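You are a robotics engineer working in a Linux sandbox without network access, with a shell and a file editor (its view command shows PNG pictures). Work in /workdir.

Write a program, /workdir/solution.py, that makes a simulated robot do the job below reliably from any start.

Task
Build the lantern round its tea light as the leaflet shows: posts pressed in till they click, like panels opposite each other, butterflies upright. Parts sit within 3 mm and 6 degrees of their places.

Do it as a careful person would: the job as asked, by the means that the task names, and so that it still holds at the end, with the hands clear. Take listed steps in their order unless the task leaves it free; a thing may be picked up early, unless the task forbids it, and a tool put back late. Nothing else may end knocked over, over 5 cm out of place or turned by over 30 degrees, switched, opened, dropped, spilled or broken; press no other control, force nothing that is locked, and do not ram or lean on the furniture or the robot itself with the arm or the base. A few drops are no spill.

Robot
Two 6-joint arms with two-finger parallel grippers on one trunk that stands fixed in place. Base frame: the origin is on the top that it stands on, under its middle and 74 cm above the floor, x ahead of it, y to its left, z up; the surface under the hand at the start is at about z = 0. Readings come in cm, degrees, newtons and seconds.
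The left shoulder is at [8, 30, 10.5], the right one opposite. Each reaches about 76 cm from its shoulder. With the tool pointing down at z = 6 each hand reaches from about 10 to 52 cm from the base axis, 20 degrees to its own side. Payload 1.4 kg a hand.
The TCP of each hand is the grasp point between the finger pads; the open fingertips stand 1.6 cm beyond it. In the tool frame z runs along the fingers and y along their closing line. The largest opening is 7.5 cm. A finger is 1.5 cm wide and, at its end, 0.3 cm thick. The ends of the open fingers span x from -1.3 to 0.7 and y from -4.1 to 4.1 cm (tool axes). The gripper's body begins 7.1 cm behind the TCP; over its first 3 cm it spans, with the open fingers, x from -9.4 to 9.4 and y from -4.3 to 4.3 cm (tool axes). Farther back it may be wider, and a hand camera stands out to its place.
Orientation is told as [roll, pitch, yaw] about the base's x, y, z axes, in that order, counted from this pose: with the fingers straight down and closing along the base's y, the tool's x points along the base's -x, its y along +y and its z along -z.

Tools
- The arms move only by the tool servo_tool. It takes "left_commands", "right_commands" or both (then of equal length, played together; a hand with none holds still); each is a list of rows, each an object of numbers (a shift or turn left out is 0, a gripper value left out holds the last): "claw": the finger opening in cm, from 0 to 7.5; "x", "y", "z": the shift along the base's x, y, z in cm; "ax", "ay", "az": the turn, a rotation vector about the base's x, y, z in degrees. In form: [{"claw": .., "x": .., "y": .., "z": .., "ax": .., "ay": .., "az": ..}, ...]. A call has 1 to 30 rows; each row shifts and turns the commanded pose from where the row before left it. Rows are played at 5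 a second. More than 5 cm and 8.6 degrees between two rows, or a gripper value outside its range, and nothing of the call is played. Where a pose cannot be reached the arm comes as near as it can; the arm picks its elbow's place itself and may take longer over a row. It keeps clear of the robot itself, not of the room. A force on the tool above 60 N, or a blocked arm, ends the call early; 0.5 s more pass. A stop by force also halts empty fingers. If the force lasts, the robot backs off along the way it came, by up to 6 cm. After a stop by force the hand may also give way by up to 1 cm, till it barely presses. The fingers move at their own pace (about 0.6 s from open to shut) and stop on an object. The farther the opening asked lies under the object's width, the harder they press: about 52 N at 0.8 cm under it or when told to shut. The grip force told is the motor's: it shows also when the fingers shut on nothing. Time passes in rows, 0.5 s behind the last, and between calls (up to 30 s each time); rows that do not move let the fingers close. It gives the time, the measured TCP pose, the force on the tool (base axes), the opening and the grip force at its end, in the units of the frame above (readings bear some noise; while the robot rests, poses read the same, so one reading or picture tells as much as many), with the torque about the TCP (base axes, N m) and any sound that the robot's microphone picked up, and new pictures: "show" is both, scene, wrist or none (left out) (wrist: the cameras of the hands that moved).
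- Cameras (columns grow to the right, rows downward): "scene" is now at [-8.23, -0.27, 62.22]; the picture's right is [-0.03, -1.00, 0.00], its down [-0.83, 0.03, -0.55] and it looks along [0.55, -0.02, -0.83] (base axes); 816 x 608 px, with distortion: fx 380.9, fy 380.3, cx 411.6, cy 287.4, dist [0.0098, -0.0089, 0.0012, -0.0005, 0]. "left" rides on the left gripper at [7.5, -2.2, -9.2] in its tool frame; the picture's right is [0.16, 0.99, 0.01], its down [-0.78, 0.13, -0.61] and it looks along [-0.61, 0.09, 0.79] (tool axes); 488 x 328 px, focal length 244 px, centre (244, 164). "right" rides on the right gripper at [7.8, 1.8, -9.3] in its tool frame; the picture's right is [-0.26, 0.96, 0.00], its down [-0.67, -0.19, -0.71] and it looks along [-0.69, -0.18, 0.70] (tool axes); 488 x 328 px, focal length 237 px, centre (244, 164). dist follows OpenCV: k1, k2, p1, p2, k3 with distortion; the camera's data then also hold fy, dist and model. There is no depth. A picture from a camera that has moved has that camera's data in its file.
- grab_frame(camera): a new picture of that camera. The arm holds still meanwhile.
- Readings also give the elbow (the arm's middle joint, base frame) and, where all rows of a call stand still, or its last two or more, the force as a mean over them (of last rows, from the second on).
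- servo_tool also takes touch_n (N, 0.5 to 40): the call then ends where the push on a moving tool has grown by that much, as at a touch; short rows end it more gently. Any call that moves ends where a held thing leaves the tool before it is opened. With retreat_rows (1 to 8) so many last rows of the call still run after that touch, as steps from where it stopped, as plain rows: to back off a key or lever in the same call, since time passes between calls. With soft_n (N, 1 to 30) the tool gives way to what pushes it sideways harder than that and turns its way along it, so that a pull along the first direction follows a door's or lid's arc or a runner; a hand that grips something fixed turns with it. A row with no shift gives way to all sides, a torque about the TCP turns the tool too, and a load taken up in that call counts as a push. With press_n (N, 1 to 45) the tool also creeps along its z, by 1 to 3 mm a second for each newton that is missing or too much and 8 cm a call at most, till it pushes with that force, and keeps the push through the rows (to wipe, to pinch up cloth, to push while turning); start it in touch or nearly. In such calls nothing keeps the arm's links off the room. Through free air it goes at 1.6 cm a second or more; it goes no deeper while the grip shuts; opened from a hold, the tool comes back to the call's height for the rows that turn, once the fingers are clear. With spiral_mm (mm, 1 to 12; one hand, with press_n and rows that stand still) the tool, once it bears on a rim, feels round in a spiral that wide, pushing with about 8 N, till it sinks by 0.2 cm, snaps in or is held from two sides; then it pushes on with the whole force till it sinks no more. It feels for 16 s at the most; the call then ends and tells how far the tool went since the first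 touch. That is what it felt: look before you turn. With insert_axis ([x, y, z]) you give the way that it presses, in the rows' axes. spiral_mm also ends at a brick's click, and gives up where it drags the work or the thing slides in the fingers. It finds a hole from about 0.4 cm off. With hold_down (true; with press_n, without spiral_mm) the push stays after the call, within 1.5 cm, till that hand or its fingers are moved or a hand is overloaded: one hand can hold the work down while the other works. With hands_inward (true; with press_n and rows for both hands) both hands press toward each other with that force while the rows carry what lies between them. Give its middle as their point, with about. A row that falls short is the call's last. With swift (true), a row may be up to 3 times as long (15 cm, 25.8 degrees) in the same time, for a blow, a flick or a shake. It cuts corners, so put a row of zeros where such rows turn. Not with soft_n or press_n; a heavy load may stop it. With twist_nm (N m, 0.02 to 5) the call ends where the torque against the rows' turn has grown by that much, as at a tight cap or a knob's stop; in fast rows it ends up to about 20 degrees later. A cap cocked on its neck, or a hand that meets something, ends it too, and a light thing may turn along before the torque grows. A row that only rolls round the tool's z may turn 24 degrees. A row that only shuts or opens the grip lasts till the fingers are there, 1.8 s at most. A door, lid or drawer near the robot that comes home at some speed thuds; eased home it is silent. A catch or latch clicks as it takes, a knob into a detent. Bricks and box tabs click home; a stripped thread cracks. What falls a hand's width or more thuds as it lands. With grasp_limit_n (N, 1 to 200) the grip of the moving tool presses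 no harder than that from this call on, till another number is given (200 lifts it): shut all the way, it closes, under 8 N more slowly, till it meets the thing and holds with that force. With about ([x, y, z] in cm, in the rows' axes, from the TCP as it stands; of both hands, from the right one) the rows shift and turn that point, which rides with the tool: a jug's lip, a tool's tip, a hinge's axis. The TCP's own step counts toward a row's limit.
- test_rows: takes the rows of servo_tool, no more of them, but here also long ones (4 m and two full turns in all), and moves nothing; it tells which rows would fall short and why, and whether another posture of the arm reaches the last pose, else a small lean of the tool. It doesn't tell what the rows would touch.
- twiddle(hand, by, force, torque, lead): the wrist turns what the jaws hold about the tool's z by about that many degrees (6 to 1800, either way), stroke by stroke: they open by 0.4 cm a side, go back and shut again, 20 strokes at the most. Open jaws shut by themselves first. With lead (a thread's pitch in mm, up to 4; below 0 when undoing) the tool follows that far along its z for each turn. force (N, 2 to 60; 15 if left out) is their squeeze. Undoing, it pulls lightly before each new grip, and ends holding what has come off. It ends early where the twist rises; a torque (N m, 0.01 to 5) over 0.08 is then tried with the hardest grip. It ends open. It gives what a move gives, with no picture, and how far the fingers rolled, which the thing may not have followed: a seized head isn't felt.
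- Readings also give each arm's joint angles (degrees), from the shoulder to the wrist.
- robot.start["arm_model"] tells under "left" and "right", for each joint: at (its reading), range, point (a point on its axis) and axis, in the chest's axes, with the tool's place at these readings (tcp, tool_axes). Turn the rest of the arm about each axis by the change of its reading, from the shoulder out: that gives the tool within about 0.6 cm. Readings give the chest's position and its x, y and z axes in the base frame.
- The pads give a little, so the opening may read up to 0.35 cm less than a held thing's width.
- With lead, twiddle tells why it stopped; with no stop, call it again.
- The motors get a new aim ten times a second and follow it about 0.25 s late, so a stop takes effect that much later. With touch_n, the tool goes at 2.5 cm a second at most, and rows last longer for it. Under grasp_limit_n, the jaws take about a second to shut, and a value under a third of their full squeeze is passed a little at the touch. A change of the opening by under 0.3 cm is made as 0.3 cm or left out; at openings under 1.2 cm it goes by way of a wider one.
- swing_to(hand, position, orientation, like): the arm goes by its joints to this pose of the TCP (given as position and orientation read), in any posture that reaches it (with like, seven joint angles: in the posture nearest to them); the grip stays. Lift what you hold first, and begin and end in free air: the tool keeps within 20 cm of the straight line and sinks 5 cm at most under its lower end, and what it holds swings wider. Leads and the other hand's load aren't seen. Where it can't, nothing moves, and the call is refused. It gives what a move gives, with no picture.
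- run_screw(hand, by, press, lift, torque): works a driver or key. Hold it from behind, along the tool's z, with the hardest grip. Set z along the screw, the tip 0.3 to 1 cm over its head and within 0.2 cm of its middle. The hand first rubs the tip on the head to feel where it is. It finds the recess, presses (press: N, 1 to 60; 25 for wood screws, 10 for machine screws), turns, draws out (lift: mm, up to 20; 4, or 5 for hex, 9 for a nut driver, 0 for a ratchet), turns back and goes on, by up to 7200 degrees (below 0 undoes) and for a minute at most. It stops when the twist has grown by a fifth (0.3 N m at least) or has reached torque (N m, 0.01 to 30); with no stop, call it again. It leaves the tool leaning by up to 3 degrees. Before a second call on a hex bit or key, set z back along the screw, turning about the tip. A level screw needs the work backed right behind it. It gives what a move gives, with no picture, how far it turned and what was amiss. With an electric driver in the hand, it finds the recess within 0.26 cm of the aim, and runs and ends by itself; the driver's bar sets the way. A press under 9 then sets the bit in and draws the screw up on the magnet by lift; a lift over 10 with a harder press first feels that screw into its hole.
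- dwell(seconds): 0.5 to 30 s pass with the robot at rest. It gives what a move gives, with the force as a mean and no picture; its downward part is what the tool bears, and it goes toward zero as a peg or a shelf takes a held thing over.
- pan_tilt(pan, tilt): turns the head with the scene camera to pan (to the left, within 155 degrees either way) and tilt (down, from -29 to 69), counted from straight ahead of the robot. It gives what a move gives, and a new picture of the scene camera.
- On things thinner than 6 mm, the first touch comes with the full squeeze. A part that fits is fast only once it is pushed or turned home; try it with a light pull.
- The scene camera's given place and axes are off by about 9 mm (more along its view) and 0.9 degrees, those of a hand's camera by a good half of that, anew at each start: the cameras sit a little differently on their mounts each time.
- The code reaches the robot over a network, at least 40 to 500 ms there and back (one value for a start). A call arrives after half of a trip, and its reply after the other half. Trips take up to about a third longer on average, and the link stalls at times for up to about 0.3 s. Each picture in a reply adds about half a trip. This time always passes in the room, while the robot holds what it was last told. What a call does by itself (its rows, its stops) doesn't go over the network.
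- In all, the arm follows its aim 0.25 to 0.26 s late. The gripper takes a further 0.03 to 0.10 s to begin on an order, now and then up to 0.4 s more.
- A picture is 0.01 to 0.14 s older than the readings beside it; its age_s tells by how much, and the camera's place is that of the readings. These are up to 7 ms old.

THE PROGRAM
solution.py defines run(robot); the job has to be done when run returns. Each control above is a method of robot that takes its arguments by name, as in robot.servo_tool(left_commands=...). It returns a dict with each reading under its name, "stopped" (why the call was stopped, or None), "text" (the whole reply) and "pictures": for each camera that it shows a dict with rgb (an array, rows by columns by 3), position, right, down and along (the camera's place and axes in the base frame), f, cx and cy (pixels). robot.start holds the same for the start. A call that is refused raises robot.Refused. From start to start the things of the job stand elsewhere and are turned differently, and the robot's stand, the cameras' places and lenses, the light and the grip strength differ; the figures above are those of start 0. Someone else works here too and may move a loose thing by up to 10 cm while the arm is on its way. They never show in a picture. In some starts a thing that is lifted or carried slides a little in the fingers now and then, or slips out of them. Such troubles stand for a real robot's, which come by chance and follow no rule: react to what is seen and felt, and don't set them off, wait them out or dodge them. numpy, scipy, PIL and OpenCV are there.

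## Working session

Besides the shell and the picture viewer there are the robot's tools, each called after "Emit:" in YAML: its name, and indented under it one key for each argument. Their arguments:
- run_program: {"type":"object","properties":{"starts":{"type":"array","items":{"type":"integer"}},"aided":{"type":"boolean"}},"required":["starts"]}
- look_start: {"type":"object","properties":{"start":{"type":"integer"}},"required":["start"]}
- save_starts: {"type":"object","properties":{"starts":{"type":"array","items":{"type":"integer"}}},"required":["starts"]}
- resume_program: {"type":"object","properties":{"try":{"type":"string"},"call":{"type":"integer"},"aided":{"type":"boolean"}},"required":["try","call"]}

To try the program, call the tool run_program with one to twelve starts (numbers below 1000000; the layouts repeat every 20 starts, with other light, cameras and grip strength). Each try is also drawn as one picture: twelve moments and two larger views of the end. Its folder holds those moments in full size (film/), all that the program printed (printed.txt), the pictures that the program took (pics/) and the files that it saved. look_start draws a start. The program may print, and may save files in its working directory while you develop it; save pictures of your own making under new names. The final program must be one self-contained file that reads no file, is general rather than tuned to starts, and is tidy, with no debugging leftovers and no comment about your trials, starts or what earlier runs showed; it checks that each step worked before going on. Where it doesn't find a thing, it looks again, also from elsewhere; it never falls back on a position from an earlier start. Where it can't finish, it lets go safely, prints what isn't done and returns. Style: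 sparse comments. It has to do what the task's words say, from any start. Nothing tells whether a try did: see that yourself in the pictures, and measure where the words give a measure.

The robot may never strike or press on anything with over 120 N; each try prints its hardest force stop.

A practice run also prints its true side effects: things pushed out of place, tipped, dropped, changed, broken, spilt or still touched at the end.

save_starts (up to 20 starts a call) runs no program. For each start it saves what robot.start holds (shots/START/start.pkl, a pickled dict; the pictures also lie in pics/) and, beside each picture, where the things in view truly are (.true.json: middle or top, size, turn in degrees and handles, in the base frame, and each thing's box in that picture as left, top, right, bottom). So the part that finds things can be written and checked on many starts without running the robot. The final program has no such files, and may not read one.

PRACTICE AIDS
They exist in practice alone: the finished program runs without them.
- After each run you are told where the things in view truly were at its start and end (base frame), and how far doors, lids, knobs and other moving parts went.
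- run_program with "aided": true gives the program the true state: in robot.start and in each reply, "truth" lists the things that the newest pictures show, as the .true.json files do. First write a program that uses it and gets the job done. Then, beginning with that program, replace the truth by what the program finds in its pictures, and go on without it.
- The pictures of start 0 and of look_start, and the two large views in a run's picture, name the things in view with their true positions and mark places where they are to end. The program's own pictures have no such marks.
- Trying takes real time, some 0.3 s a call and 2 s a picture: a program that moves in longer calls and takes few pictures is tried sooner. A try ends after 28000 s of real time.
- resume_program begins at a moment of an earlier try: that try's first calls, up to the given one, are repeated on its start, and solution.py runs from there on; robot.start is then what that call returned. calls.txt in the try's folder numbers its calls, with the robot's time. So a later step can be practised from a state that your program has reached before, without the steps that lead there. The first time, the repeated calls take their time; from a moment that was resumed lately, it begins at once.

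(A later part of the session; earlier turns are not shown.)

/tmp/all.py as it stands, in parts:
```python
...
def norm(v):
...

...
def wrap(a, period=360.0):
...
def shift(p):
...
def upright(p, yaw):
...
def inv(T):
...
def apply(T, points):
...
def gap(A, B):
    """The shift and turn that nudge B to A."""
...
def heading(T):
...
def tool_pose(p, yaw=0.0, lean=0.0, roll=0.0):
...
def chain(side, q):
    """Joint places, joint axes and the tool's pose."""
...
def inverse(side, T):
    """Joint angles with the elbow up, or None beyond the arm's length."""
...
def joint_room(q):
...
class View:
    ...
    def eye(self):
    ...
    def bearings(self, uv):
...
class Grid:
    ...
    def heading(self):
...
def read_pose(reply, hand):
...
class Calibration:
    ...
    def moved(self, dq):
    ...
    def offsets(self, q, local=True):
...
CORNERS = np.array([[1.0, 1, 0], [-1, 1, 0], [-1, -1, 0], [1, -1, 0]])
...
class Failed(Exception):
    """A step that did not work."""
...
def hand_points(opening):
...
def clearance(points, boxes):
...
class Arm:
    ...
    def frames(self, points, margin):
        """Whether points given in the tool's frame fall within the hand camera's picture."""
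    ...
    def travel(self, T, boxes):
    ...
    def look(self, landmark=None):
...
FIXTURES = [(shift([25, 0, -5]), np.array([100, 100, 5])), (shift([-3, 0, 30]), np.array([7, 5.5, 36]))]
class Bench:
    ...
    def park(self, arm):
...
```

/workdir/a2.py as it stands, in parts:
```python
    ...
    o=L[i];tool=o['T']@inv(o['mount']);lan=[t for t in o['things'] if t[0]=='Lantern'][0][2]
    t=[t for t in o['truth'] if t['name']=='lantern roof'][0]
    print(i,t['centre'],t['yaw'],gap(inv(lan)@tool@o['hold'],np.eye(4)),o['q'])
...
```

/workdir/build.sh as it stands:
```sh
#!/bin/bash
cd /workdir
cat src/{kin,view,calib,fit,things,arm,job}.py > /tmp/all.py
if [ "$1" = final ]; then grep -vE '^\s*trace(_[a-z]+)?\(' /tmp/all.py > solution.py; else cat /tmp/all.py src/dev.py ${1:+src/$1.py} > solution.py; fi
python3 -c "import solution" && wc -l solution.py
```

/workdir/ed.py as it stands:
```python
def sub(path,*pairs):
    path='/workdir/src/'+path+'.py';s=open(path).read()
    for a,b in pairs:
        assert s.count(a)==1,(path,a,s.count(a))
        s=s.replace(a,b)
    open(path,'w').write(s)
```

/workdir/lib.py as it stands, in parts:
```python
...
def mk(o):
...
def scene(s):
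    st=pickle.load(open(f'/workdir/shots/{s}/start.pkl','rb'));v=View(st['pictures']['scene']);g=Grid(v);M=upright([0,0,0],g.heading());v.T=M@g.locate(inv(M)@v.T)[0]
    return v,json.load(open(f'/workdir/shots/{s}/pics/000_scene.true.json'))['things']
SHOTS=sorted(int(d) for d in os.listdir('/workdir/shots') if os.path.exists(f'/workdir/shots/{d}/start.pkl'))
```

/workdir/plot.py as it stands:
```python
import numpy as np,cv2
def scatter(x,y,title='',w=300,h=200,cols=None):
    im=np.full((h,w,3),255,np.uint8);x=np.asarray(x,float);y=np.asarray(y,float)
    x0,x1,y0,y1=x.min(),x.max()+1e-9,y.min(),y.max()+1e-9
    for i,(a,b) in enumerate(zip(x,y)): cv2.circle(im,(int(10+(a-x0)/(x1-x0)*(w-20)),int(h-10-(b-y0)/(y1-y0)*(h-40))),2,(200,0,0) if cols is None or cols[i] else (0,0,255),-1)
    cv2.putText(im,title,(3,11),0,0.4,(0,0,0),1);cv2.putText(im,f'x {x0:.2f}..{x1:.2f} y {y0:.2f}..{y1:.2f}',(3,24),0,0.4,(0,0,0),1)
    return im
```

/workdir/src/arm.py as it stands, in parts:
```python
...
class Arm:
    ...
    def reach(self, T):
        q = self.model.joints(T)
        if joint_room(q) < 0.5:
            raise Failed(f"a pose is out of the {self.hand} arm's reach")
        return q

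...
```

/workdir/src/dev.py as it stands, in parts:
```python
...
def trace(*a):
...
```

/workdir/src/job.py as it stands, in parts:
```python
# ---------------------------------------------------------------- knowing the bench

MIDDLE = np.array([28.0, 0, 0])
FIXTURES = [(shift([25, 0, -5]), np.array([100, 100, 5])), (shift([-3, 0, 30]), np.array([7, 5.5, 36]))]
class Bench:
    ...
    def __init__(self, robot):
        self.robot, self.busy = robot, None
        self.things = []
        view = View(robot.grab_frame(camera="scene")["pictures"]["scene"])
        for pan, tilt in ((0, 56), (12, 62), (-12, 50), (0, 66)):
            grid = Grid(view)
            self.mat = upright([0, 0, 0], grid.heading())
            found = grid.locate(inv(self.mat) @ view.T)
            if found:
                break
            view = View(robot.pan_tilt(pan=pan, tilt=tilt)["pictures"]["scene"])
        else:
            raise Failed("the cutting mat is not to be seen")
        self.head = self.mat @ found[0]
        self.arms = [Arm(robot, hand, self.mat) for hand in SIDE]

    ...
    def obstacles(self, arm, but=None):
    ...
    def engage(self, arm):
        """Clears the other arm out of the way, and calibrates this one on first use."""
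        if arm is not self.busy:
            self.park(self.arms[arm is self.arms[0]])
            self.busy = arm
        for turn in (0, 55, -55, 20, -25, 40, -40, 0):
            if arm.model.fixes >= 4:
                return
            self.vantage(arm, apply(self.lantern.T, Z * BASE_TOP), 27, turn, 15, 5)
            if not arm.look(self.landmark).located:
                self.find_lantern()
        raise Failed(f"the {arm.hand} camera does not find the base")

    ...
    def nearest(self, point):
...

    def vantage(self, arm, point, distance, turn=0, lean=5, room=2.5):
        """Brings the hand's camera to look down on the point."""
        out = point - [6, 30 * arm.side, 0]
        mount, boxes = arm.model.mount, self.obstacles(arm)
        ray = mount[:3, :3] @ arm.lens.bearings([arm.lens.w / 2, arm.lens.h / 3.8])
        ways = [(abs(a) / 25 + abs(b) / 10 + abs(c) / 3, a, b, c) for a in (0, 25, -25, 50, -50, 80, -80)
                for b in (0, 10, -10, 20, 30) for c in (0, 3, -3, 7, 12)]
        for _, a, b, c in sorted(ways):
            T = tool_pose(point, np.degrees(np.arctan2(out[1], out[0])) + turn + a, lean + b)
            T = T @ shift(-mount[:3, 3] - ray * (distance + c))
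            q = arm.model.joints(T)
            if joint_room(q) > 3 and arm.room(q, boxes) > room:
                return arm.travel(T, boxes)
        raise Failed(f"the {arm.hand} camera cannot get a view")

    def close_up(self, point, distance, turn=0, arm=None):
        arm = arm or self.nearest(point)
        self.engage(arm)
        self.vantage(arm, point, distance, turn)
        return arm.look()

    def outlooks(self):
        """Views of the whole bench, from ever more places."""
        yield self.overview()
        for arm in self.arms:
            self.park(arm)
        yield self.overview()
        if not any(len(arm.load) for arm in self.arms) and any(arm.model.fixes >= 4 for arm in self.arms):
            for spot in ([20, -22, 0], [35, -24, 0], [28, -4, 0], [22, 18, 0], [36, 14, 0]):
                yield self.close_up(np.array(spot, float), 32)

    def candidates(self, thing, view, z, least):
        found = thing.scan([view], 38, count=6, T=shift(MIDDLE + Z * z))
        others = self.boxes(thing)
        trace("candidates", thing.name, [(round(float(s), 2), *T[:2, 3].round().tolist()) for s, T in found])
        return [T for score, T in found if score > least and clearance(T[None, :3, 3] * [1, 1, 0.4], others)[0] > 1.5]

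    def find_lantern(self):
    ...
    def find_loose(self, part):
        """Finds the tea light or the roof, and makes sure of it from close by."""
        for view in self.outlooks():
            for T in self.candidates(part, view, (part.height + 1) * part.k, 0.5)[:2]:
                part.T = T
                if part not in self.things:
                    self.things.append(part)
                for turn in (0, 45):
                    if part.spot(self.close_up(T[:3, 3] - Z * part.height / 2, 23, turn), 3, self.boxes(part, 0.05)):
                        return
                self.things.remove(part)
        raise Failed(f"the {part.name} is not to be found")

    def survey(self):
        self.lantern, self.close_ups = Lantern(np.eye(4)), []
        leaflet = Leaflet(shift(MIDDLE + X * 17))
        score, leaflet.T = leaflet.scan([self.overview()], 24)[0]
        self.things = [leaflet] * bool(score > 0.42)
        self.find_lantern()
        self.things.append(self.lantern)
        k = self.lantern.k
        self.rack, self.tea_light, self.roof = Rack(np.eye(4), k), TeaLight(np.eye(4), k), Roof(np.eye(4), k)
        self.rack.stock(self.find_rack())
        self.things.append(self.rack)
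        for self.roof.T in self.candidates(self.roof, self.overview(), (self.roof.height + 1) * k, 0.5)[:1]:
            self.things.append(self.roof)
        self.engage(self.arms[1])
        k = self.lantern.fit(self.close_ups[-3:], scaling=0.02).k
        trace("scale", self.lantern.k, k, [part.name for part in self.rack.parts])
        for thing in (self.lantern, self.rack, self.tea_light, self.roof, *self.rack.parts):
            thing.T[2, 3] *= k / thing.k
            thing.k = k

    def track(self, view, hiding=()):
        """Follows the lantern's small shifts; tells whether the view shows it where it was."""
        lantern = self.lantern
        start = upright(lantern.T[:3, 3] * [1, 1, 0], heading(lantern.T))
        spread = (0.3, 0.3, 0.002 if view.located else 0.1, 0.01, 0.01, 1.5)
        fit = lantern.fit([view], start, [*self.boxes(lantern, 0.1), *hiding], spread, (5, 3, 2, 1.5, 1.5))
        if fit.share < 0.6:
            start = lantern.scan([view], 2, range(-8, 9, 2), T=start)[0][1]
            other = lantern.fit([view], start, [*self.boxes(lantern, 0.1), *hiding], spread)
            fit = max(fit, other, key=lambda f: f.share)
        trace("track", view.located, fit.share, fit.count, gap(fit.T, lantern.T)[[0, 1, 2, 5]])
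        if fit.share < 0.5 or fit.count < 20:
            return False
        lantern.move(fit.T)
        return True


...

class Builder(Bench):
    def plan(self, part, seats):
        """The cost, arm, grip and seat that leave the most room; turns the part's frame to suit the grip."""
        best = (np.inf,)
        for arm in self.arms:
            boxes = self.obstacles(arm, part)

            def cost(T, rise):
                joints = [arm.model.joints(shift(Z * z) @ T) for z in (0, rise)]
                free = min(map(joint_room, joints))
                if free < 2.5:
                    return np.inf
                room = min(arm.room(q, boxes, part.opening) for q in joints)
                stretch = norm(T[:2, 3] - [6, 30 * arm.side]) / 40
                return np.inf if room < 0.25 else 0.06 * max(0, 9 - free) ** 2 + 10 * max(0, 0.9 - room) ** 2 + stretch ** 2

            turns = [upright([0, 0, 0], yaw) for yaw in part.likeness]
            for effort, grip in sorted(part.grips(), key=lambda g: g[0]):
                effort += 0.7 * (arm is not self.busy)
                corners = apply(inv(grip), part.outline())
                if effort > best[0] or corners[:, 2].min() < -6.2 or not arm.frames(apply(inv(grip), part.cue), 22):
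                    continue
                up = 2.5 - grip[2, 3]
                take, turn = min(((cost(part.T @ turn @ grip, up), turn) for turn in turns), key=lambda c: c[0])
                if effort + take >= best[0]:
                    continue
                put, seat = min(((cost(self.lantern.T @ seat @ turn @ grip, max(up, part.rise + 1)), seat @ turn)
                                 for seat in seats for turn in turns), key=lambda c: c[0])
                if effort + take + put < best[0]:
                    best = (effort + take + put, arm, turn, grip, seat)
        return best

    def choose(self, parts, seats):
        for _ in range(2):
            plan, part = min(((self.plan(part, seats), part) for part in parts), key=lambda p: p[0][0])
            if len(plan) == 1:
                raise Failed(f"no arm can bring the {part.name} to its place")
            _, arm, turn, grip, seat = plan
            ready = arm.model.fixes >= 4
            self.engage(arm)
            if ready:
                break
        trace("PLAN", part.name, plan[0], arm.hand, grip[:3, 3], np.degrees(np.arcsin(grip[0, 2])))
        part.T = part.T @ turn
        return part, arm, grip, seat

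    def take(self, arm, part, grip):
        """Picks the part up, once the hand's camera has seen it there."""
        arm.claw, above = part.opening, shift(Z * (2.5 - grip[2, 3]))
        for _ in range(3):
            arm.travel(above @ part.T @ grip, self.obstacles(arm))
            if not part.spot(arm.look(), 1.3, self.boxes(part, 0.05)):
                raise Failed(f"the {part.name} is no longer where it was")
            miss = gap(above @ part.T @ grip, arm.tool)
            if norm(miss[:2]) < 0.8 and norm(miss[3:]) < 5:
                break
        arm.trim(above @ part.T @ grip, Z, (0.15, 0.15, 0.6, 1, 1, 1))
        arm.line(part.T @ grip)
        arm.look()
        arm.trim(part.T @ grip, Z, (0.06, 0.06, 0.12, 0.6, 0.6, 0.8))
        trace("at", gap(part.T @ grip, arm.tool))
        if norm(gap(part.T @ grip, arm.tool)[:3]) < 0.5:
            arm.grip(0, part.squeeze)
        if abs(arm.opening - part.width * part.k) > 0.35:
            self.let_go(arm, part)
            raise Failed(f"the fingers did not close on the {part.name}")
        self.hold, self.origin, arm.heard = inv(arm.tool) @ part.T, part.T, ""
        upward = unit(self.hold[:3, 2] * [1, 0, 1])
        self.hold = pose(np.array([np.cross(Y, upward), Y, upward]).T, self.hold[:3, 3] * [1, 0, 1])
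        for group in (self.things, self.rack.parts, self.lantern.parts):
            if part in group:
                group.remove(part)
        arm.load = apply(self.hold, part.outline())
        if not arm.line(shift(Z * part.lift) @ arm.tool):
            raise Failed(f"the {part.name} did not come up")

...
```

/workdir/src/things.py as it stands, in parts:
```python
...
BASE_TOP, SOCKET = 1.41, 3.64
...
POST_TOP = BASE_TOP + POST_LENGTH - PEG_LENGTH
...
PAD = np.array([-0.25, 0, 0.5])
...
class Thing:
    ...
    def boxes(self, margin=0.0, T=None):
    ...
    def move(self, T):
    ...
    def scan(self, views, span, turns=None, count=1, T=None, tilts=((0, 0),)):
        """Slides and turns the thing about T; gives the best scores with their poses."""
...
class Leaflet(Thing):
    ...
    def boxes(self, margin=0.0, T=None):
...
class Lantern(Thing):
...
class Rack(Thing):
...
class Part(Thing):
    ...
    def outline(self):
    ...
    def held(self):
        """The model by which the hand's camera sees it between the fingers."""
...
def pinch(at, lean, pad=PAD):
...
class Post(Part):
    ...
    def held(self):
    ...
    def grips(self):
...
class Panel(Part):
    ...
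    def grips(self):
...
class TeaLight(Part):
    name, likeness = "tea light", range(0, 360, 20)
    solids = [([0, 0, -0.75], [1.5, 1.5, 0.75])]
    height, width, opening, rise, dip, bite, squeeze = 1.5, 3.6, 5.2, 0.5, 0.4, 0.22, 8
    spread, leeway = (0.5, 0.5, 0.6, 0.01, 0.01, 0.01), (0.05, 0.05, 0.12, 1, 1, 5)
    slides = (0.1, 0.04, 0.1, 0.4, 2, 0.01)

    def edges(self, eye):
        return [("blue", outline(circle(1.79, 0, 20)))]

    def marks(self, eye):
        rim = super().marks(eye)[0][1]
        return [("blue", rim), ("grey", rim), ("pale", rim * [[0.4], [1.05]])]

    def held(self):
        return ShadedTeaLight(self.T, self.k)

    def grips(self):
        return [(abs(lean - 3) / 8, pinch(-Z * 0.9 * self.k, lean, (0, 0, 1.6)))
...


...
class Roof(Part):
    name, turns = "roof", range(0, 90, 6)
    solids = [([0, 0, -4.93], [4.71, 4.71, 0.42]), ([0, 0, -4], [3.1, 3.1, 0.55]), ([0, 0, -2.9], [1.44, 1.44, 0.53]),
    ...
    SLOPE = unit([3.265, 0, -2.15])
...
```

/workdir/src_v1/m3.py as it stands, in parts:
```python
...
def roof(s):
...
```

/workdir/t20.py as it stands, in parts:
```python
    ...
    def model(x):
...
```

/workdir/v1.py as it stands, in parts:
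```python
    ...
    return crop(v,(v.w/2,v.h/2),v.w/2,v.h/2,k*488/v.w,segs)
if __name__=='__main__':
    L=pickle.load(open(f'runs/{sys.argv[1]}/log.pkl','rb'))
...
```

```bash
cd /workdir && python3 - <<'E'
from ed import sub
sub('things',("for lean in (-40, -36, -31, -24, -16, -7, 3, 12, 22, 30)]","for lean in (-37, -31, -24, -16, -7, 3, 12, 22, 30, 35, 39, 42)]"))
sub('calib',
("    PLAY = np.array([0.18, 0.05, 0.03, 0.03, 0.1, 0.1])\n",""),
("""        self.play = np.zeros(6)
        self.local = (np.zeros(6), np.zeros(6))
""","""        self.play, self.backlash = np.zeros(6), np.array([0.14, 0.05, 0.03, 0.03, 0.08, 0.08])
        self.local = np.zeros((3, 6))
"""),
("-self.PLAY, self.PLAY)","-self.backlash, self.backlash)"),
("""                self.local = (q.copy(), true - q - self.offsets(q, False))
""","""                self.learn_backlash(q, true - q - self.offsets(q))
                self.local = np.array([q, true - q - self.offsets(q, False), self.play / self.backlash])
"""),
("""    def levers(self, q):""","""    def learn_backlash(self, q, surprise):
        flank = self.play / self.backlash
        if norm(q - self.local[0]) < 6:
            crossed = flank - self.local[2]
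            trace("play", crossed, surprise, self.backlash)
            self.backlash = np.clip(self.backlash + crossed * np.clip(surprise, -0.4, 0.4) / 12, 0.01, 0.3)
            self.play = flank * self.backlash

    def levers(self, q):"""))
sub('arm',
("""        points = apply(T, np.vstack([hand_points(opening), self.load if load is None else load]))
""","""        hand = np.vstack([hand_points(opening), self.load])
        points = apply(T, hand)
"""),
("opening=None, load=None):","opening=None):"),
("""        return min(far.min(), norm(points[:, None] - trunk).min() - 5)
""","""        solid = np.vstack([points[hand[:, 0] < 1.5], (T @ self.model.mount)[:3, 3]])
        return min(far.min(), norm(solid[:, None] - trunk).min() - 7.2)
"""),
("""(T @ shift([-3, 0, -3.5]), [3.6, 2 + self.opening / 2, 3.6])]""","""(T @ shift([-3, 0, -3.5]), [3.6, 2 + self.opening / 2, 3.6]), (shift(places[0] - Z * 3), [4.3, 4.3, 7.5])]"""))
sub('job',
("""        other = (shift([6, -30 * arm.side, 20]), np.array([6, 6, 20]))
        return self.boxes(but) + FIXTURES[:1] + [(arm.model.stand @ T, half) for T, half in (FIXTURES[1], other)]
""","""        return self.boxes(but) + self.other(arm).boxes() + [TABLE, (arm.model.stand @ MAST[0], MAST[1])]

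    def other(self, arm):
        return self.arms[arm is self.arms[0]]
"""),
("self.park(self.arms[arm is self.arms[0]])","self.park(self.other(arm))"),
("FIXTURES = [(shift([25, 0, -5]), np.array([100, 100, 5])), (shift([-3, 0, 30]), np.array([7, 5.5, 36]))]",
 "TABLE = (shift([25, 0, -5]), np.array([100, 100, 5]))\nMAST = (shift([-3, 0, 30]), np.array([7, 5.5, 36]))"))
E
cat > a6.py <<'E'
from lib import *
for r in ('013_start0','013_start2','013_start4'):
    L=pickle.load(open(f'runs/{r}/log.pkl','rb'));o=L[0];v=mk(o)
    lan=[t for t in L[5]['things'] if t[0]=='Lantern'][0][2];b=[t for o in L if o.get('truth') for t in o['truth'] if t['name'].endswith('base')][0]
    print('world-true',lan[:2,3]-b['centre'][:2],-b['foot_top_z'][0],wrap(heading(lan)-b['yaw'],90),'cam',gap(v.T,v.told))
E
python3 a6.py
```

```text
world-true [-1.35  1.65] -0.0 0.3362363006088458 cam [-0.42  0.71  0.08 -0.33 -0.32  0.35]
world-true [-0.   -0.97] 0.1 0.3887196738051344 cam [ 0.3  -0.38 -0.37 -1.5   0.3   0.57]
world-true [1.17 2.15] 0.9 1.7585487009079088 cam [ 0.8   0.78 -0.16  0.22 -0.28  1.67]
```

```bash
cd /workdir && python3 - <<'E'
from ed import sub
s=open('src/job.py').read()
def repl(start,end,new):
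    global s
    a=s.index(start);b=s.index(end,a) if end else len(s)
    s=s[:a]+new+s[b:]
repl('    def vantage(','    def outlooks(','''    def vantage(self, arm, point, distance, turn=0, lean=5, room=2.5):
        """A pose from which the hand's camera looks down on the point, or None."""
        out = point - [6, 30 * arm.side, 0]
        mount, boxes = arm.model.mount, self.obstacles(arm)
        ray = mount[:3, :3] @ arm.lens.bearings([arm.lens.w / 2, arm.lens.h / 3.8])
        ways = [(abs(a) / 25 + abs(b) / 10 + abs(c) / 3, a, b, c) for a in (0, 25, -25, 50, -50, 80, -80)
                for b in (0, 10, -10, 20, -20, 30, -30) for c in (0, 3, -3, 7, 12)]
        for _, a, b, c in sorted(ways):
            T = tool_pose(point, np.degrees(np.arctan2(out[1], out[0])) + turn + a, lean + b)
            T = T @ shift(-mount[:3, 3] - ray * (distance + c))
            q = arm.model.joints(T)
            if joint_room(q) > 3 and abs(q[0]) < 115 and arm.room(q, boxes) > room:
                return T
        return None

    def close_up(self, point, distance, turn=0, arm=None):
        first = arm or self.nearest(point)
        for arm in (first, self.other(first)):
            if self.vantage(arm, point, distance, turn) is not None:
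                self.engage(arm)
                arm.travel(self.vantage(arm, point, distance, turn), self.obstacles(arm))
                return arm.look()
        raise Failed("no hand camera can get a view")

''')
s=s.replace('''            self.vantage(arm, apply(self.lantern.T, Z * BASE_TOP), 27, turn, 15, 5)
''','''            arm.travel(self.vantage(arm, apply(self.lantern.T, Z * BASE_TOP), 27, turn, 15, 5), self.obstacles(arm))
''')
s=s.replace('''        found = thing.scan([view], 38, count=6, T=shift(MIDDLE + Z * z))
        others = self.boxes(thing)
        trace("candidates", thing.name, [(round(float(s), 2), *T[:2, 3].round().tolist()) for s, T in found])
        return [T for score, T in found if score > least and clearance(T[None, :3, 3] * [1, 1, 0.4], others)[0] > 1.5]
''','''        found = thing.scan([view], 38, count=12, T=shift(MIDDLE + Z * z))
        found = [(score, T) for score, T in found if clearance(T[None, :3, 3] * [1, 1, 0.4], self.boxes(thing))[0] > 1.5
                 and all(apply(inv(other.T), T[:3, 3])[0] < 0 for other in self.things if isinstance(other, Leaflet))]
        trace("candidates", thing.name, [(round(float(s), 2), *T[:2, 3].round().tolist()) for s, T in found[:4]])
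        return [T for score, T in found[:4] if score > least]
''')
s=s.replace("(part.height + 1) * part.k, 0.5)[:2]","(part.height + 1) * part.k, part.likely)[:2]").replace("(self.roof.height + 1) * k, 0.5)","(self.roof.height + 1) * k, Roof.likely)")
repl('    def track(','\n\n# ------','''    def track(self, view, hiding=(), least=0.0):
        """Follows the lantern's small shifts, if over the least; tells whether the view shows it about there."""
        lantern = self.lantern
        start = upright(lantern.T[:3, 3] * [1, 1, 0], heading(lantern.T))
        spread = (0.3, 0.3, 0.002 if view.located else 0.1, 0.01, 0.01, 1.5)
        fit = lantern.fit([view], start, [*self.boxes(lantern, 0.1), *hiding], spread, (5, 3, 2, 1.5, 1.5))
        if fit.share < 0.6:
            start = lantern.scan([view], 2, range(-8, 9, 2), T=start)[0][1]
            other = lantern.fit([view], start, [*self.boxes(lantern, 0.1), *hiding], spread)
            fit = max(fit, other, key=lambda f: f.share)
        off = gap(fit.T, lantern.T)
        trace("track", view.located, fit.share, fit.count, off[[0, 1, 2, 5]])
        if fit.share < 0.5 or fit.count < 20:
            return False
        if norm(off * [1, 1, 0, 0, 0, 0.1]) >= least:
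            lantern.move(fit.T)
        return True

    def visit_lantern(self, arm):
        """Looks at the lantern from well above, and seeks it if it has been moved."""
        for turn in (0, 35, -35):
            view = self.close_up(apply(self.lantern.T, Z * 3), 27, turn, arm)
            if self.track(view, self.in_the_way(view.tool)):
                return view
            self.find_lantern()
        raise Failed("the lantern is not to be seen")

    def in_the_way(self, tool, margin=0.15):
        return self.held.boxes(margin, tool @ self.hold) if self.held else []
''')
s=s.replace("self.robot, self.busy = robot, None","self.robot, self.busy, self.held, self.hold = robot, None, None, np.eye(4)")
s=s.replace("if not any(len(arm.load) for arm in self.arms) and any","if not self.held and any")
repl('class Builder(Bench):','    def take(','''class Builder(Bench):
    def strain(self, arm, T, rise, boxes, opening):
        """How awkward a pose, and the same one higher by rise, is for the arm."""
        joints = [arm.model.joints(shift(Z * z) @ T) for z in (0, rise)]
        free = min(map(joint_room, joints))
        room = min(arm.room(q, boxes, opening, False) for q in joints) if free > 2.5 else 0
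        stretch = norm(T[:2, 3] - [6, 30 * arm.side]) / 40
        return np.inf if room < 0.25 else 0.06 * max(0, 9 - free) ** 2 + 10 * max(0, 0.9 - room) ** 2 + stretch ** 2

    def facing(self, arm, part, grip, seat):
        """The strain and the best of the seat's like turns."""
        boxes, rise = self.obstacles(arm, part), max(2.5 - grip[2, 3], part.rise + 2)
        seats = [seat @ upright([0, 0, 0], yaw) for yaw in part.likeness]
        return min(((self.strain(arm, self.lantern.T @ seat @ grip, rise, boxes, part.opening), seat) for seat in seats),
                   key=lambda c: c[0])

    def plan(self, part, seat):
        """The cost, arm, turn of the part's frame, grip and seat that leave the most room."""
        best = (np.inf,)
        for arm in self.arms:
            boxes = self.obstacles(arm, part)
            turns = [upright([0, 0, 0], yaw) for yaw in part.likeness]
            for effort, grip in sorted(part.grips(), key=lambda g: g[0]):
                effort += 0.7 * (arm is not self.busy)
                corners = apply(inv(grip), part.outline())
                if effort > best[0] or corners[:, 2].min() < -6.2 or not arm.frames(apply(inv(grip), part.cue), 22):
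                    continue
                take, turn = min(((self.strain(arm, part.T @ turn @ grip, 2.5 - grip[2, 3], boxes, part.opening), turn)
                                  for turn in turns), key=lambda c: c[0])
                if effort + take < best[0]:
                    put, turned = self.facing(arm, part, grip, seat)
                    best = min(best, (effort + take + put, arm, turn, grip, turned), key=lambda c: c[0])
        return best

    def choose(self, parts, seat):
        for _ in range(2):
            plan, part = min(((self.plan(part, seat), part) for part in parts), key=lambda p: p[0][0])
            if len(plan) == 1:
                raise Failed(f"no arm can bring the {part.name} to its place")
            _, arm, turn, grip, seat = plan
            ready = arm.model.fixes >= 4
            self.engage(arm)
            if ready:
                break
        trace("PLAN", part.name, plan[0], arm.hand, grip[:3, 3], np.degrees(np.arcsin(grip[0, 2])))
        part.T = part.T @ turn
        return arm, part, grip

''')
open('src/job.py','w').write(s)
sub('arm',("opening=None):","opening=None, laden=True):"),("hand = np.vstack([hand_points(opening), self.load])","hand = np.vstack([hand_points(opening)] + [self.load] * laden)"),
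("        q = self.model.joints(T)\n        if joint_room(q) < 0.5:","        q = None if T is None else self.model.joints(T)\n        if joint_room(q) < 0.5:"))
sub('things',('''    name, likeness = "tea light", range(0, 360, 20)''','''    name, likeness, likely = "tea light", range(0, 360, 20), 0.55'''),
('''    name, turns = "roof", range(0, 90, 6)''','''    name, turns, likely = "roof", range(0, 90, 6), 0.42'''))
E
cat > t26.py <<'E'
from lib import *
from multiprocessing import Pool
cv2.setNumThreads(1)
class Fake:
    def __init__(s,st): s.start=st
    def grab_frame(s,camera): return s.start
def setup(s):
    st=pickle.load(open(f'shots/{s}/start.pkl','rb'));b=Builder(Fake(st));T=json.load(open(f'shots/{s}/pics/000_scene.true.json'))['things']
    z0=T[0]['foot_top_z'][0];k=T[0]['size'][0]/10;b.lantern=Lantern(upright([*T[0]['centre'][:2],0],T[0]['yaw']),k);parts=[]
    for a in b.arms: a.model.x[14]=-z0;a.q=inverse(a.side,tool_pose([26, 44 * a.side, 17], 30 * a.side, 12))
    for t in T:
        if 'yaw' not in t: continue
        P=upright([*t['centre'][:2],t['foot_top_z'][1]-z0],t['yaw']);n=t['name']
        if n.endswith('post'): parts.append(Post(P,k))
        if n.endswith('panel'): parts.append(Panel(P,k,n.split()[0]))
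        if n.endswith('light'): b.tea_light=TeaLight(P,k)
        if n=='lantern roof': b.roof=Roof(P,k)
        if n.endswith('rack'): b.rack=Rack(P@shift(-Z*2.2*k),k)
        if n.endswith('leaflet'): leaf=Leaflet(upright([*t['centre'][:2],0],t['yaw']+90)@shift([-t['size'][1]/2,0,0]))
    b.rack.parts=parts;b.things=[b.lantern,b.rack,b.tea_light,b.roof,leaf]
    return b,k
def f(p): return '---' if len(p)==1 else f"{p[1].hand[0]}{p[0]:.1f}/{np.degrees(np.arcsin(p[3][0,2])):.0f}"
def one(s):
    b,k=setup(s);parts=b.rack.parts;tea,roof=b.tea_light,b.roof;o=f'{s:2d}';t0=time.time()
    def put(part,p):
        for g in (b.things,b.rack.parts):
            if part in g: g.remove(part)
        part.T=b.lantern.T@p[4];b.lantern.parts.append(part);b.busy=p[1]
    b.busy=b.arms[1];p=b.plan(tea,shift(Z*2.91*k));o+=' tea '+f(p)+''.join('-' if b.vantage(a,tea.T[:3,3],23) is None else '+' for a in b.arms)
    if len(p)>1: put(tea,p)
    seats=sorted([shift((c*SOCKET+Z*POST_TOP)*k) for c in CORNERS],key=lambda T:-norm((b.lantern.T@T)[:2,3]-[6,30]));o+=' posts';b.busy=b.arms[0]
    for seat in seats:
        p,part=min(((b.plan(q,seat),q) for q in parts if q.name=='post'),key=lambda x:x[0][0]);o+=' '+f(p)[:4];put(part,p)
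    pan=sorted(parts,key=lambda p:p.T[0,3]);b.busy=b.arms[0]
    for yaw in (0,180,90,270): o+=' |'+' '.join(f(b.plan(q,upright([0,0,0],yaw)@shift(np.array([0,SOCKET,9.66])*k))) for q in (pan[0],pan[3]))
    b.busy=b.arms[1]
    return o+' roof '+f(b.plan(roof,shift(Z*14.75*k)))
if __name__=='__main__':
    for o in Pool(2).imap(one,[int(a) for a in sys.argv[1:]] or [s for s in SHOTS if s<20]): print(o)
E
python3 t26.py
```

```text
 0 tea r2.1/3++ posts l1.9 l1.8 l1.3 l1.0 |l2.7/22 l3.1/22 |l2.0/16 l2.4/16 |l2.4/16 l2.7/16 |l3.7/22 l4.1/22 roof r1.1/10
 1 tea r1.7/3++ posts r2.2 r1.3 l2.2 l1.3 |r5.2/16 l3.2/22 |r5.1/16 r6.7/22 |r4.1/10 l3.2/22 |r4.3/10 l3.7/22 roof r0.8/10
 2 tea r2.3/3++ posts l1.5 l1.8 l1.3 l1.2 |r4.6/22 r9.4/36 |r4.6/22 r9.3/36 |l2.1/16 l2.5/16 |l2.1/16 l2.5/16 roof r1.7/10
 3 tea r2.4/3++ posts l1.3 l1.5 l1.1 l1.0 |l3.8/22 l3.8/22 |r4.6/22 l10.0/29 |l1.8/16 l2.1/16 |l1.9/16 l2.2/16 roof r1.4/10
 4 tea r2.1/3++ posts l1.5 l1.2 l1.5 l1.2 |l2.0/16 l2.5/16 |l2.1/16 l2.6/16 |l4.1/22 l4.6/22 |l2.4/16 l2.8/16 roof r1.7/10
 5 tea ---+- posts r2.0 r1.1 r2.0 r1.5 |r3.3/16 r3.9/22 |r3.4/16 r4.0/22 |r4.0/16 r4.2/22 |r3.8/16 r4.2/22 roof r0.6/10
 6 tea r2.0/3++ posts l1.8 l1.8 l1.6 l1.2 |l2.1/16 l2.5/16 |l2.2/16 l2.6/16 |l4.1/22 l4.5/22 |r7.7/16 --- roof r0.9/10
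 7 tea r1.9/3++ posts r2.3 r1.9 r2.5 r1.6 |r3.6/16 r4.1/16 |r3.5/16 r4.0/16 |r4.1/22 r4.2/22 |r5.0/22 r5.2/22 roof r1.0/10
 8 tea r10.8/-31+- posts r1.9 r1.5 r1.4 r1.8 |r4.5/16 r4.6/16 |--- --- |l2.8/22 l3.1/22 |l2.4/16 l2.7/16 roof r0.7/10
 9 tea r1.8/3++ posts l2.4 l2.2 l2.6 l1.6 |l2.8/22 l3.3/22 |l4.0/29 l4.5/29 |l2.8/22 l3.3/22 |l4.0/22 l4.5/22 roof r1.2/10
10 tea r2.4/3++ posts l1.4 l1.6 l1.4 l1.1 |l2.2/16 l2.6/16 |l2.1/16 l2.4/16 |l7.2/22 l7.6/22 |l2.7/22 l3.1/22 roof r1.8/10
11 tea r2.0/3++ posts l1.9 l1.8 l1.9 l1.1 |r8.5/36 l2.5/16 |r4.9/22 l3.0/22 |r3.6/16 l3.0/22 |r3.7/16 r4.5/22 roof r1.4/10
12 tea r1.9/3++ posts r2.3 r1.9 r1.5 r1.6 |l3.1/22 l3.5/22 |r3.4/16 r4.3/22 |r3.6/16 r4.1/22 |l3.0/22 l3.4/22 roof r1.2/10
13 tea r2.4/3++ posts l1.7 l1.5 l1.2 l1.1 |l2.3/16 l2.6/16 |l2.1/16 l2.3/16 |l5.6/16 l3.7/22 |r6.3/29 --- roof r1.8/10
14 tea r2.2/3++ posts l2.0 l1.8 l1.5 l1.3 |l3.3/22 l3.5/22 |r3.3/16 r4.3/22 |l2.2/16 l2.4/16 |l3.2/22 l3.3/22 roof r1.5/10
15 tea r2.0/3++ posts l1.7 l1.5 l1.6 l1.3 |l3.2/22 l3.4/22 |l3.0/22 l3.2/22 |l3.0/22 l3.2/22 |r3.5/16 l4.5/22 roof r1.0/10
16 tea r2.1/3++ posts l2.4 l2.1 l1.9 l1.7 |r7.6/22 --- |r7.6/22 --- |l3.1/22 l3.5/22 |l3.0/22 l3.4/22 roof r1.2/10
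17 tea r2.0/3++ posts l1.6 l1.3 l1.1 l1.3 |l3.8/22 l4.2/22 |l2.4/22 l2.7/22 |l1.8/16 l2.2/16 |l2.0/16 l2.4/16 roof r1.0/10
19 tea r3.8/-7++ posts l1.5 l1.4 l1.6 l1.3 |l4.6/10 l4.9/10 |l3.8/10 l4.2/10 |r4.9/22 --- |r5.0/22 --- roof r1.1/10
```

```bash
cd /workdir && cat > a7.py <<'E'
from t26 import *
def why(b,arm,T,op,part):
    q=arm.model.joints(T)
    if q is None: return 'len'
    names=[t.name for w in b.things for t in (w,*w.parts) if t is not part for _ in t.boxes()]+['arm']*7+['table','mast']
    r=[arm.room(q,[bx],op) for bx in b.obstacles(arm,part)];i=np.argmin(r)
    return f"{q.round().astype(int)} {r[i]:.1f} {names[i] if r[i]<max(r) else 'self'}"
b,k=setup(5);a=b.arms[0]
for e,g in b.tea_light.grips()[-4:]: print('tea L',round(np.degrees(np.arcsin(g[0,2]))),why(b,a,upright(b.tea_light.T[:3,3],-85)@g,5.2,b.tea_light))
for e,g in b.tea_light.grips()[:2]:
    for yaw in (0,20,40): print('tea R',round(np.degrees(np.arcsin(g[0,2]))),yaw,why(b,b.arms[1],upright(b.tea_light.T[:3,3],yaw)@g,5.2,b.tea_light))
for s,yaw in ((8,180),(13,270),(16,0),(19,90)):
    b,k=setup(s);b.rack.parts=[p for p in b.rack.parts if p.name!='post'];b.lantern.parts=[Post(b.lantern.T@shift((c*SOCKET+Z*POST_TOP)*k),k) for c in CORNERS]
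    p=max(b.rack.parts,key=lambda p:p.T[0,3]);seat=b.lantern.T@upright([0,0,0],yaw)@shift(np.array([0,SOCKET,9.66])*k)
    for a in b.arms:
      for lean in (16,29):
        g=pinch([0,0,-2.2],lean)
        print(s,a.hand,lean,'take',*[why(b,a,shift(Z*z)@p.T@upright([0,0,0],t)@g,1.6,p) for t in (0,180) for z in (4,) if joint_room(a.model.joints(p.T@upright([0,0,0],t)@g))>-25],'| put',*[why(b,a,shift(Z*z)@seat@upright([0,0,0],t)@g,1.6,p) for t in (0,180) for z in (0,10.7) if joint_room(a.model.joints(seat@upright([0,0,0],t)@g))>-25])
print([(round(np.degrees(np.arcsin(g[0,2]))),*apply(g,PAD)[[0,2]].round(1).tolist()) for e,g in p.grips() if apply(inv(g),p.outline())[:,2].min()>-6.2 and a.frames(apply(inv(g),p.cue),22)])
E
python3 a7.py
```

```text
tea L 30 len
tea L 35 [81 57 47 41 87 -3] -2.8 arm
tea L 39 [81 52 59 30 87 -2] -2.7 arm
tea L 42 [81 49 66 23 87 -2] -2.3 arm
tea R -37 0 [  0  16 131  71  90   0] -1.8 self
tea R -37 20 [ 13  16 132  71  94  -6] -2.1 self
tea R -37 40 [ 25  14 134  70  98 -12] -1.9 self
tea R -31 0 [  0  10 134  69  90   0] -2.6 self
tea R -31 20 [ 12   9 135  68  94  -7] -2.9 self
tea R -31 40 [ 24   7 137  68  98 -14] -2.5 self
8 left 16 take [ 38   4 102  67  75 -64] 3.0 purple panel [ 41  10  96  82 104 119] 3.0 purple panel | put [ 73  23  87  66 105  76] -1.2 mast [ 73  26  58  92 105  76] -1.0 mast [  71   26   83   76   74 -107] 0.8 post [  71   31   51  103   74 -107] 5.4 mast
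8 left 29 take [ 31   0 108  62  62 -69] 3.0 purple panel [ 47  17  89  91 113 127] 2.9 purple panel | put [ 79  21  91  64 118  81] -3.0 mast [ 79  23  63  89 118  81] -2.8 mast [  66   31   76   84   62 -114] 0.7 post [  65   37   42  113   62 -115] 7.3 post
8 right 16 take [ 60  42  50  73  85 -16] 3.0 purple panel | put [ 65  -3 118  58 103  62] -1.2 mast [ 65  -3  93  82 103  61] -1.0 mast [  63    3  112   74   75 -121] 0.8 post [  62    3   87   98   75 -122] 6.7 mast
8 right 29 take [ 58  27  77  49  80 -16] 3.0 purple panel | put [ 74  -7 123  54 116  68] -2.9 mast [ 73  -7  98  78 116  68] -2.8 mast [  56   11  106   83   66 -131] 0.7 post [  56   11   81  108   67 -131] 7.3 post
13 left 16 take [  8  -4 112  64  76 -58] 2.6 teal panel [ 10   2 106  82 103 124] 2.5 teal panel | put [  57   39   65   82   74 -110] 0.8 post len [ 59  34  72  69 105  72] 0.8 post [ 59  43  32 101 105  72] 7.2 post
13 left 29 take [  0  -9 118  60  63 -64] 2.6 teal panel [ 17  10  99  91 112 134] 2.5 teal panel | put [  52   46   55   93   63 -117] 0.6 post len [ 64  31  78  65 118  77] 0.6 post [ 64  36  46  92 118  76] 7.3 post
13 right 16 take | put [ 47   9 108  51  98  32] 0.8 post [47  9 83 75 98 32] 7.2 post
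13 right 29 take | put [ 51  -1 120  38 107  34] 0.6 post [ 51  -2  96  62 106  34] 7.3 post
16 left 16 take [ 20  15  91  68  75 -67] 2.7 teal panel [ 22  20  85  82 104 115] 2.7 teal panel | put [ 56  33  74  75 105  98] 0.8 post [ 56  40  38 105 105  97] 7.2 post [ 54  31  77  71  73 -84] 0.8 post [ 54  37  42 100  73 -85] 7.2 post
16 left 29 take [ 14  12  97  63  62 -72] 2.7 teal panel [ 28  27  77  92 115 123] 2.6 teal panel | put [ 62  36  70  81 117 104] 0.6 post [ 62  45  29 113 118 104] 7.3 post [ 49  31  78  71  60 -90] 0.6 post [ 49  36  46  99  60 -90] 7.3 post
16 right 16 take | put [ 49  13 103  49  91   7] 0.8 post [48 13 78 73 91  7] 7.2 post
16 right 29 take | put [ 49   2 118  32  94   8] 0.6 post [49  0 95 56 93  8] 7.3 post
19 left 16 take [ 27  11  96  69  74 -76] 2.9 teal panel [ 29  15  93  78 105 106] 2.9 teal panel | put [ 56  31  77  70  73 -82] 0.8 post [ 56  37  43  98  73 -83] 7.2 post [ 58  33  74  76 105 100] 0.8 post [ 58  40  37 105 105  99] 7.2 post
19 left 29 take [ 20  10  99  68  61 -83] 2.9 teal panel [ 36  19  88  85 116 114] 2.9 teal panel | put [ 51  31  79  69  60 -88] 0.6 post [ 51  35  48  97  60 -88] 7.3 post [ 64  37  69  82 117 106] 0.6 post [ 63  47  26 114 117 106] 7.3 post
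19 right 16 take | put [ 49  10 107  48  91   8] 0.8 post [49 10 83 72 91  7] 7.2 post
19 right 29 take [ 55  44  51  58  79 -18] 2.9 teal panel | put [ 50  -1 122  31  94   8] 0.6 post [50 -3 99 56 94  8] 7.3 post
[(10, -1.2, -2.2), (10, 0.0, -2.2), (10, -1.2, -3.2), (10, 0.0, -3.2), (10, 1.0, -3.2), (10, -1.2, -4.4), (10, 0.0, -4.4), (10, 1.0, -4.4), (16, -1.2, -2.2), (16, 0.0, -2.2), (16, -1.2, -3.2), (16, 0.0, -3.2), (16, -1.2, -4.4), (16, 0.0, -4.4), (16, 1.0, -4.4), (22, -1.2, -2.2), (22, -1.2, -3.2), (22, 0.0, -3.2), (22, -1.2, -4.4), (22, 0.0, -4.4), (22, 1.0, -4.4), (29, -1.2, -2.2), (29, -1.2, -3.2), (29, 0.0, -3.2), (29, -1.2, -4.4), (29, 0.0, -4.4), (29, 1.0, -4.4), (36, -1.2, -3.2), (36, -1.2, -4.4), (36, 0.0, -4.4), (36, 1.0, -4.4), (44, -1.2, -3.2), (44, -1.2, -4.4), (44, 0.0, -4.4), (44, 1.0, -4.4)]
```

```bash
cd /workdir && cat > a7.py <<'E'
from t26 import *
for s in (5,8):
  b,k=setup(s);a=b.arms[1];boxes=b.obstacles(a,b.tea_light)+[(shift([25,-30,0]),np.array([12,9,1.0]))];R=[]
  h=hand_points(4.8)
  for roll in (-20,-10,0,10,20):
    R=[]
    for yaw in range(-120,121,10):
      for lean in range(-44,0,4):
        T=tool_pose(b.tea_light.T[:3,3]-Z*0.8,yaw,lean,roll)@shift([0,0,-1.6]);q=a.model.joints(T)
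        if joint_room(q)<3: continue
        places,_,F=chain(-1,q);pts=apply(F,h[h[:,0]<1.5]);trunk=np.vstack([np.linspace(places[1], places[2], 12)[:-2], places[0] - Z * 3, places[0] - Z * 8])
        m=np.array([norm(pts[:,None]-trunk).min()-6.3,norm(apply(F,[7.8,1.8,-9.3])-trunk).min()-5.4,clearance(apply(T,h[h[:,2]<-2]),boxes).min()])
        R.append((round(m.min(),2),yaw,lean,m.round(1).tolist()))
    print(s,roll,sorted(R)[::-1][:3])
E
python3 a7.py | sed 's/np.float64//g'
```

```text
5 -20 [((1.36), -20, -16, [1.4, 2.3, 1.5]), ((1.3), -10, -20, [1.8, 1.3, 1.3]), ((1.3), -20, -12, [1.3, 2.2, 2.2])]
5 -10 [((1.02), -20, -16, [1.3, 1.0, 1.4]), ((0.88), -20, -12, [1.1, 0.9, 2.1]), ((0.81), -30, -16, [0.8, 2.1, 0.9])]
5 0 [((0.68), -30, -16, [0.7, 0.7, 1.3]), ((0.46), -30, -20, [0.7, 0.9, 0.5]), ((0.34), -30, -12, [0.3, 0.5, 2.1])]
5 10 [((0.33), 40, -36, [0.6, 0.5, 0.3]), ((0.29), 50, -40, [0.3, 0.9, 0.8]), ((0.27), -40, -20, [0.3, 0.3, 1.2])]
5 20 [((0.7), 40, -24, [0.7, 1.1, 0.8]), ((0.64), 40, -20, [0.6, 1.1, 1.0]), ((0.58), 40, -16, [0.6, 1.0, 1.3])]
8 -20 [((2.11), -30, -12, [2.4, 2.1, 2.1]), ((1.97), -40, -12, [2.0, 3.4, 2.3]), ((1.95), -30, -8, [2.0, 2.0, 2.5])]
8 -10 [((2.14), -40, -24, [2.1, 2.7, 2.2]), ((2.1), -40, -20, [2.1, 2.5, 2.8]), ((2.06), -40, -16, [2.1, 2.3, 3.4])]
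8 0 [((1.99), -40, -32, [2.0, 2.2, 2.0]), ((1.83), -40, -28, [2.0, 1.8, 2.7]), ((1.58), -50, -36, [1.6, 3.0, 2.0])]
8 10 [((1.57), -40, -36, [1.8, 1.6, 1.6]), ((1.39), -50, -32, [1.4, 1.6, 2.0]), ((1.38), -50, -36, [1.4, 1.9, 1.6])]
8 20 [((1.47), 30, -16, [1.5, 2.2, 1.9]), ((1.35), 30, -20, [1.5, 2.2, 1.4]), ((1.32), 20, -20, [1.9, 1.3, 1.8])]
```

```bash
cd /workdir && cat > src/ex4.py <<'E'

def run(robot):
    side=-1;T0=read_pose(robot.start,'right');res=[];rng=np.random.default_rng(0)
    for n in range(110):
        yaw,lean,roll=rng.uniform(-80,60),rng.uniform(-38,5),rng.uniform(-18,12);lo,hi=11.,23.
        for it in range(6):
            x=(lo+hi)/2;T=tool_pose([x,-30,1.3],yaw,lean,roll)@shift([0,0,-1.6])
            t=robot.test_rows(right_commands=[dict(zip(("x","y","z","ax","ay","az","claw"),map(float,[*gap(T,T0),4.8])))])['text']
            if 'no clear posture' in t: lo=x;why=t
            else: hi=x
        res.append((yaw,lean,roll,(lo+hi)/2,why))
    pickle.dump(res,open('res.pkl','wb'))
E
./build.sh ex4
```

```text
1737 solution.py
```

Emit:
run_program:
  starts: [5]
  aided: true

```text
start 5: the program ran to its end; ended at 46 s after 660 calls; force stops 0; side effects: none; picture: runs/015_start5/film.png
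truly, at the start (base frame, cm): square lantern base middle [20.5, -12.8, 0.3], turned 77.0 degrees; teal butterfly panel middle [22.1, 12.8, 4.4], turned -99.0 degrees; purple flower panel middle [25.9, 12.2, 4.4], turned -99.0 degrees; teal butterfly panel middle [29.6, 11.6, 4.4], turned -99.0 degrees; purple flower panel middle [33.4, 11.0, 4.4], turned -99.0 degrees; white wax tea light middle [14.5, -29.9, 1.3], turned -19.0 degrees; lantern roof middle [26.3, -34.0, 3.2], turned 91.0 degrees; grooved post middle [21.1, 6.2, 4.4], turned 178.0 degrees; grooved post middle [24.9, 5.6, 4.4], turned -12.0 degrees; grooved post middle [28.7, 5.0, 4.4], turned -161.0 degrees; grooved post middle [32.6, 4.4, 4.4], turned -116.0 degrees; roof board middle [22.1, -29.5, 0.0], turned -97.0 degrees; lantern leaflet middle [51.9, -9.6, 12.6], turned -95.0 degrees; panel rack middle [27.5, 9.7, 0.5], turned -99.0 degrees; pink napkin middle [20.7, -61.1, 1.0], its own corners [[16.5, -63.6, -0.5], [12.2, -56.8, -0.5], [18.7, -49.7, -0.5], [30.3, -71.3, -0.5]], 32% lying open
truly, at the end (base frame, cm): square lantern base middle [20.5, -12.8, 0.3], turned 77.0 degrees; teal butterfly panel middle [22.1, 12.8, 4.4], turned -99.0 degrees; purple flower panel middle [25.9, 12.2, 4.4], turned -99.0 degrees; teal butterfly panel middle [29.6, 11.6, 4.4], turned -99.0 degrees; purple flower panel middle [33.4, 11.0, 4.4], turned -99.0 degrees; white wax tea light middle [14.5, -29.9, 1.3], turned -19.0 degrees; lantern roof middle [26.3, -34.0, 3.2], turned 91.0 degrees; grooved post middle [21.1, 6.2, 4.4], turned 178.0 degrees; grooved post middle [24.9, 5.6, 4.4], turned -12.0 degrees; grooved post middle [28.7, 5.0, 4.4], turned -161.0 degrees; grooved post middle [32.6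, 4.4, 4.4], turned -116.0 degrees; roof board middle [22.1, -29.5, 0.0], turned -97.0 degrees; lantern leaflet middle [51.9, -9.6, 12.6], turned -95.0 degrees; panel rack middle [27.5, 9.7, 0.5], turned -99.0 degrees; pink napkin middle [20.7, -61.1, 1.0], its own corners [[16.5, -63.6, -0.5], [12.2, -56.8, -0.5], [18.7, -49.7, -0.5], [30.3, -71.3, -0.5]], 32% lying open
```

```bash
cd /workdir && cat > a3.py <<'E'
from lib import *
R=pickle.load(open('runs/015_start5/res.pkl','rb'));Q=[]
for yaw,lean,roll,x,t in R:
    q=inverse(-1,tool_pose([x,-30,1.3],yaw,lean,roll)@shift([0,0,-1.6]))
    if joint_room(q)>1 and 11.2<x<22.8: Q.append((yaw,lean,roll,x,q))
h=hand_points(4.8);body=h[h[:,0]<1.5]
def dist(q,p):
    places,_,T=chain(-1,q);trunk=np.vstack([np.linspace(places[1], places[2], 12)[:-2], places[0] - Z * 3, places[0] - Z * 8])
    return norm(apply(T,body)[:,None]-trunk).min()-p[0],norm(apply(T,p[2:5])-trunk).min()-p[1],norm(apply(T,p[6:9])-trunk).min()-p[5]
p0=np.array([6.3,5.6,7.8,1.8,-9.3,5,4,2,-11])
r=least_squares(lambda p:np.r_[[min(dist(q[4],p)) for q in Q],0.1*(p-p0)],p0);print(len(Q),r.x,r.fun[:-9].std(),r.fun.max(),r.fun.min())
print(np.array(sorted([q[:4] for q in Q],key=lambda q:q[3])[:12]).T.round(1))
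E
python3 a3.py
```

```text
104 [  5.25   6.45   8.09   1.92 -12.09   5.     4.     2.   -11.  ] 0.4143347623578942 0.9998650493716319 -1.109006991068001
[[-32.9 -38.  -20.7 -29.9 -39.6 -55.2 -29.3 -20.8 -23.1 -34.9 -64.2 -36.8]
 [-31.5 -19.8 -12.8 -13.4 -12.8 -21.3 -20.   -0.3   1.1  -3.7 -20.5 -26.4]
 [ -4.5 -17.2 -14.3  -8.3  -1.4 -16.1  -1.8 -15.4 -16.7 -11.2 -18.    7.9]
 [ 11.3  11.5  11.5  11.8  12.6  12.8  13.   13.2  13.3  13.5  13.5  13.7]]
```

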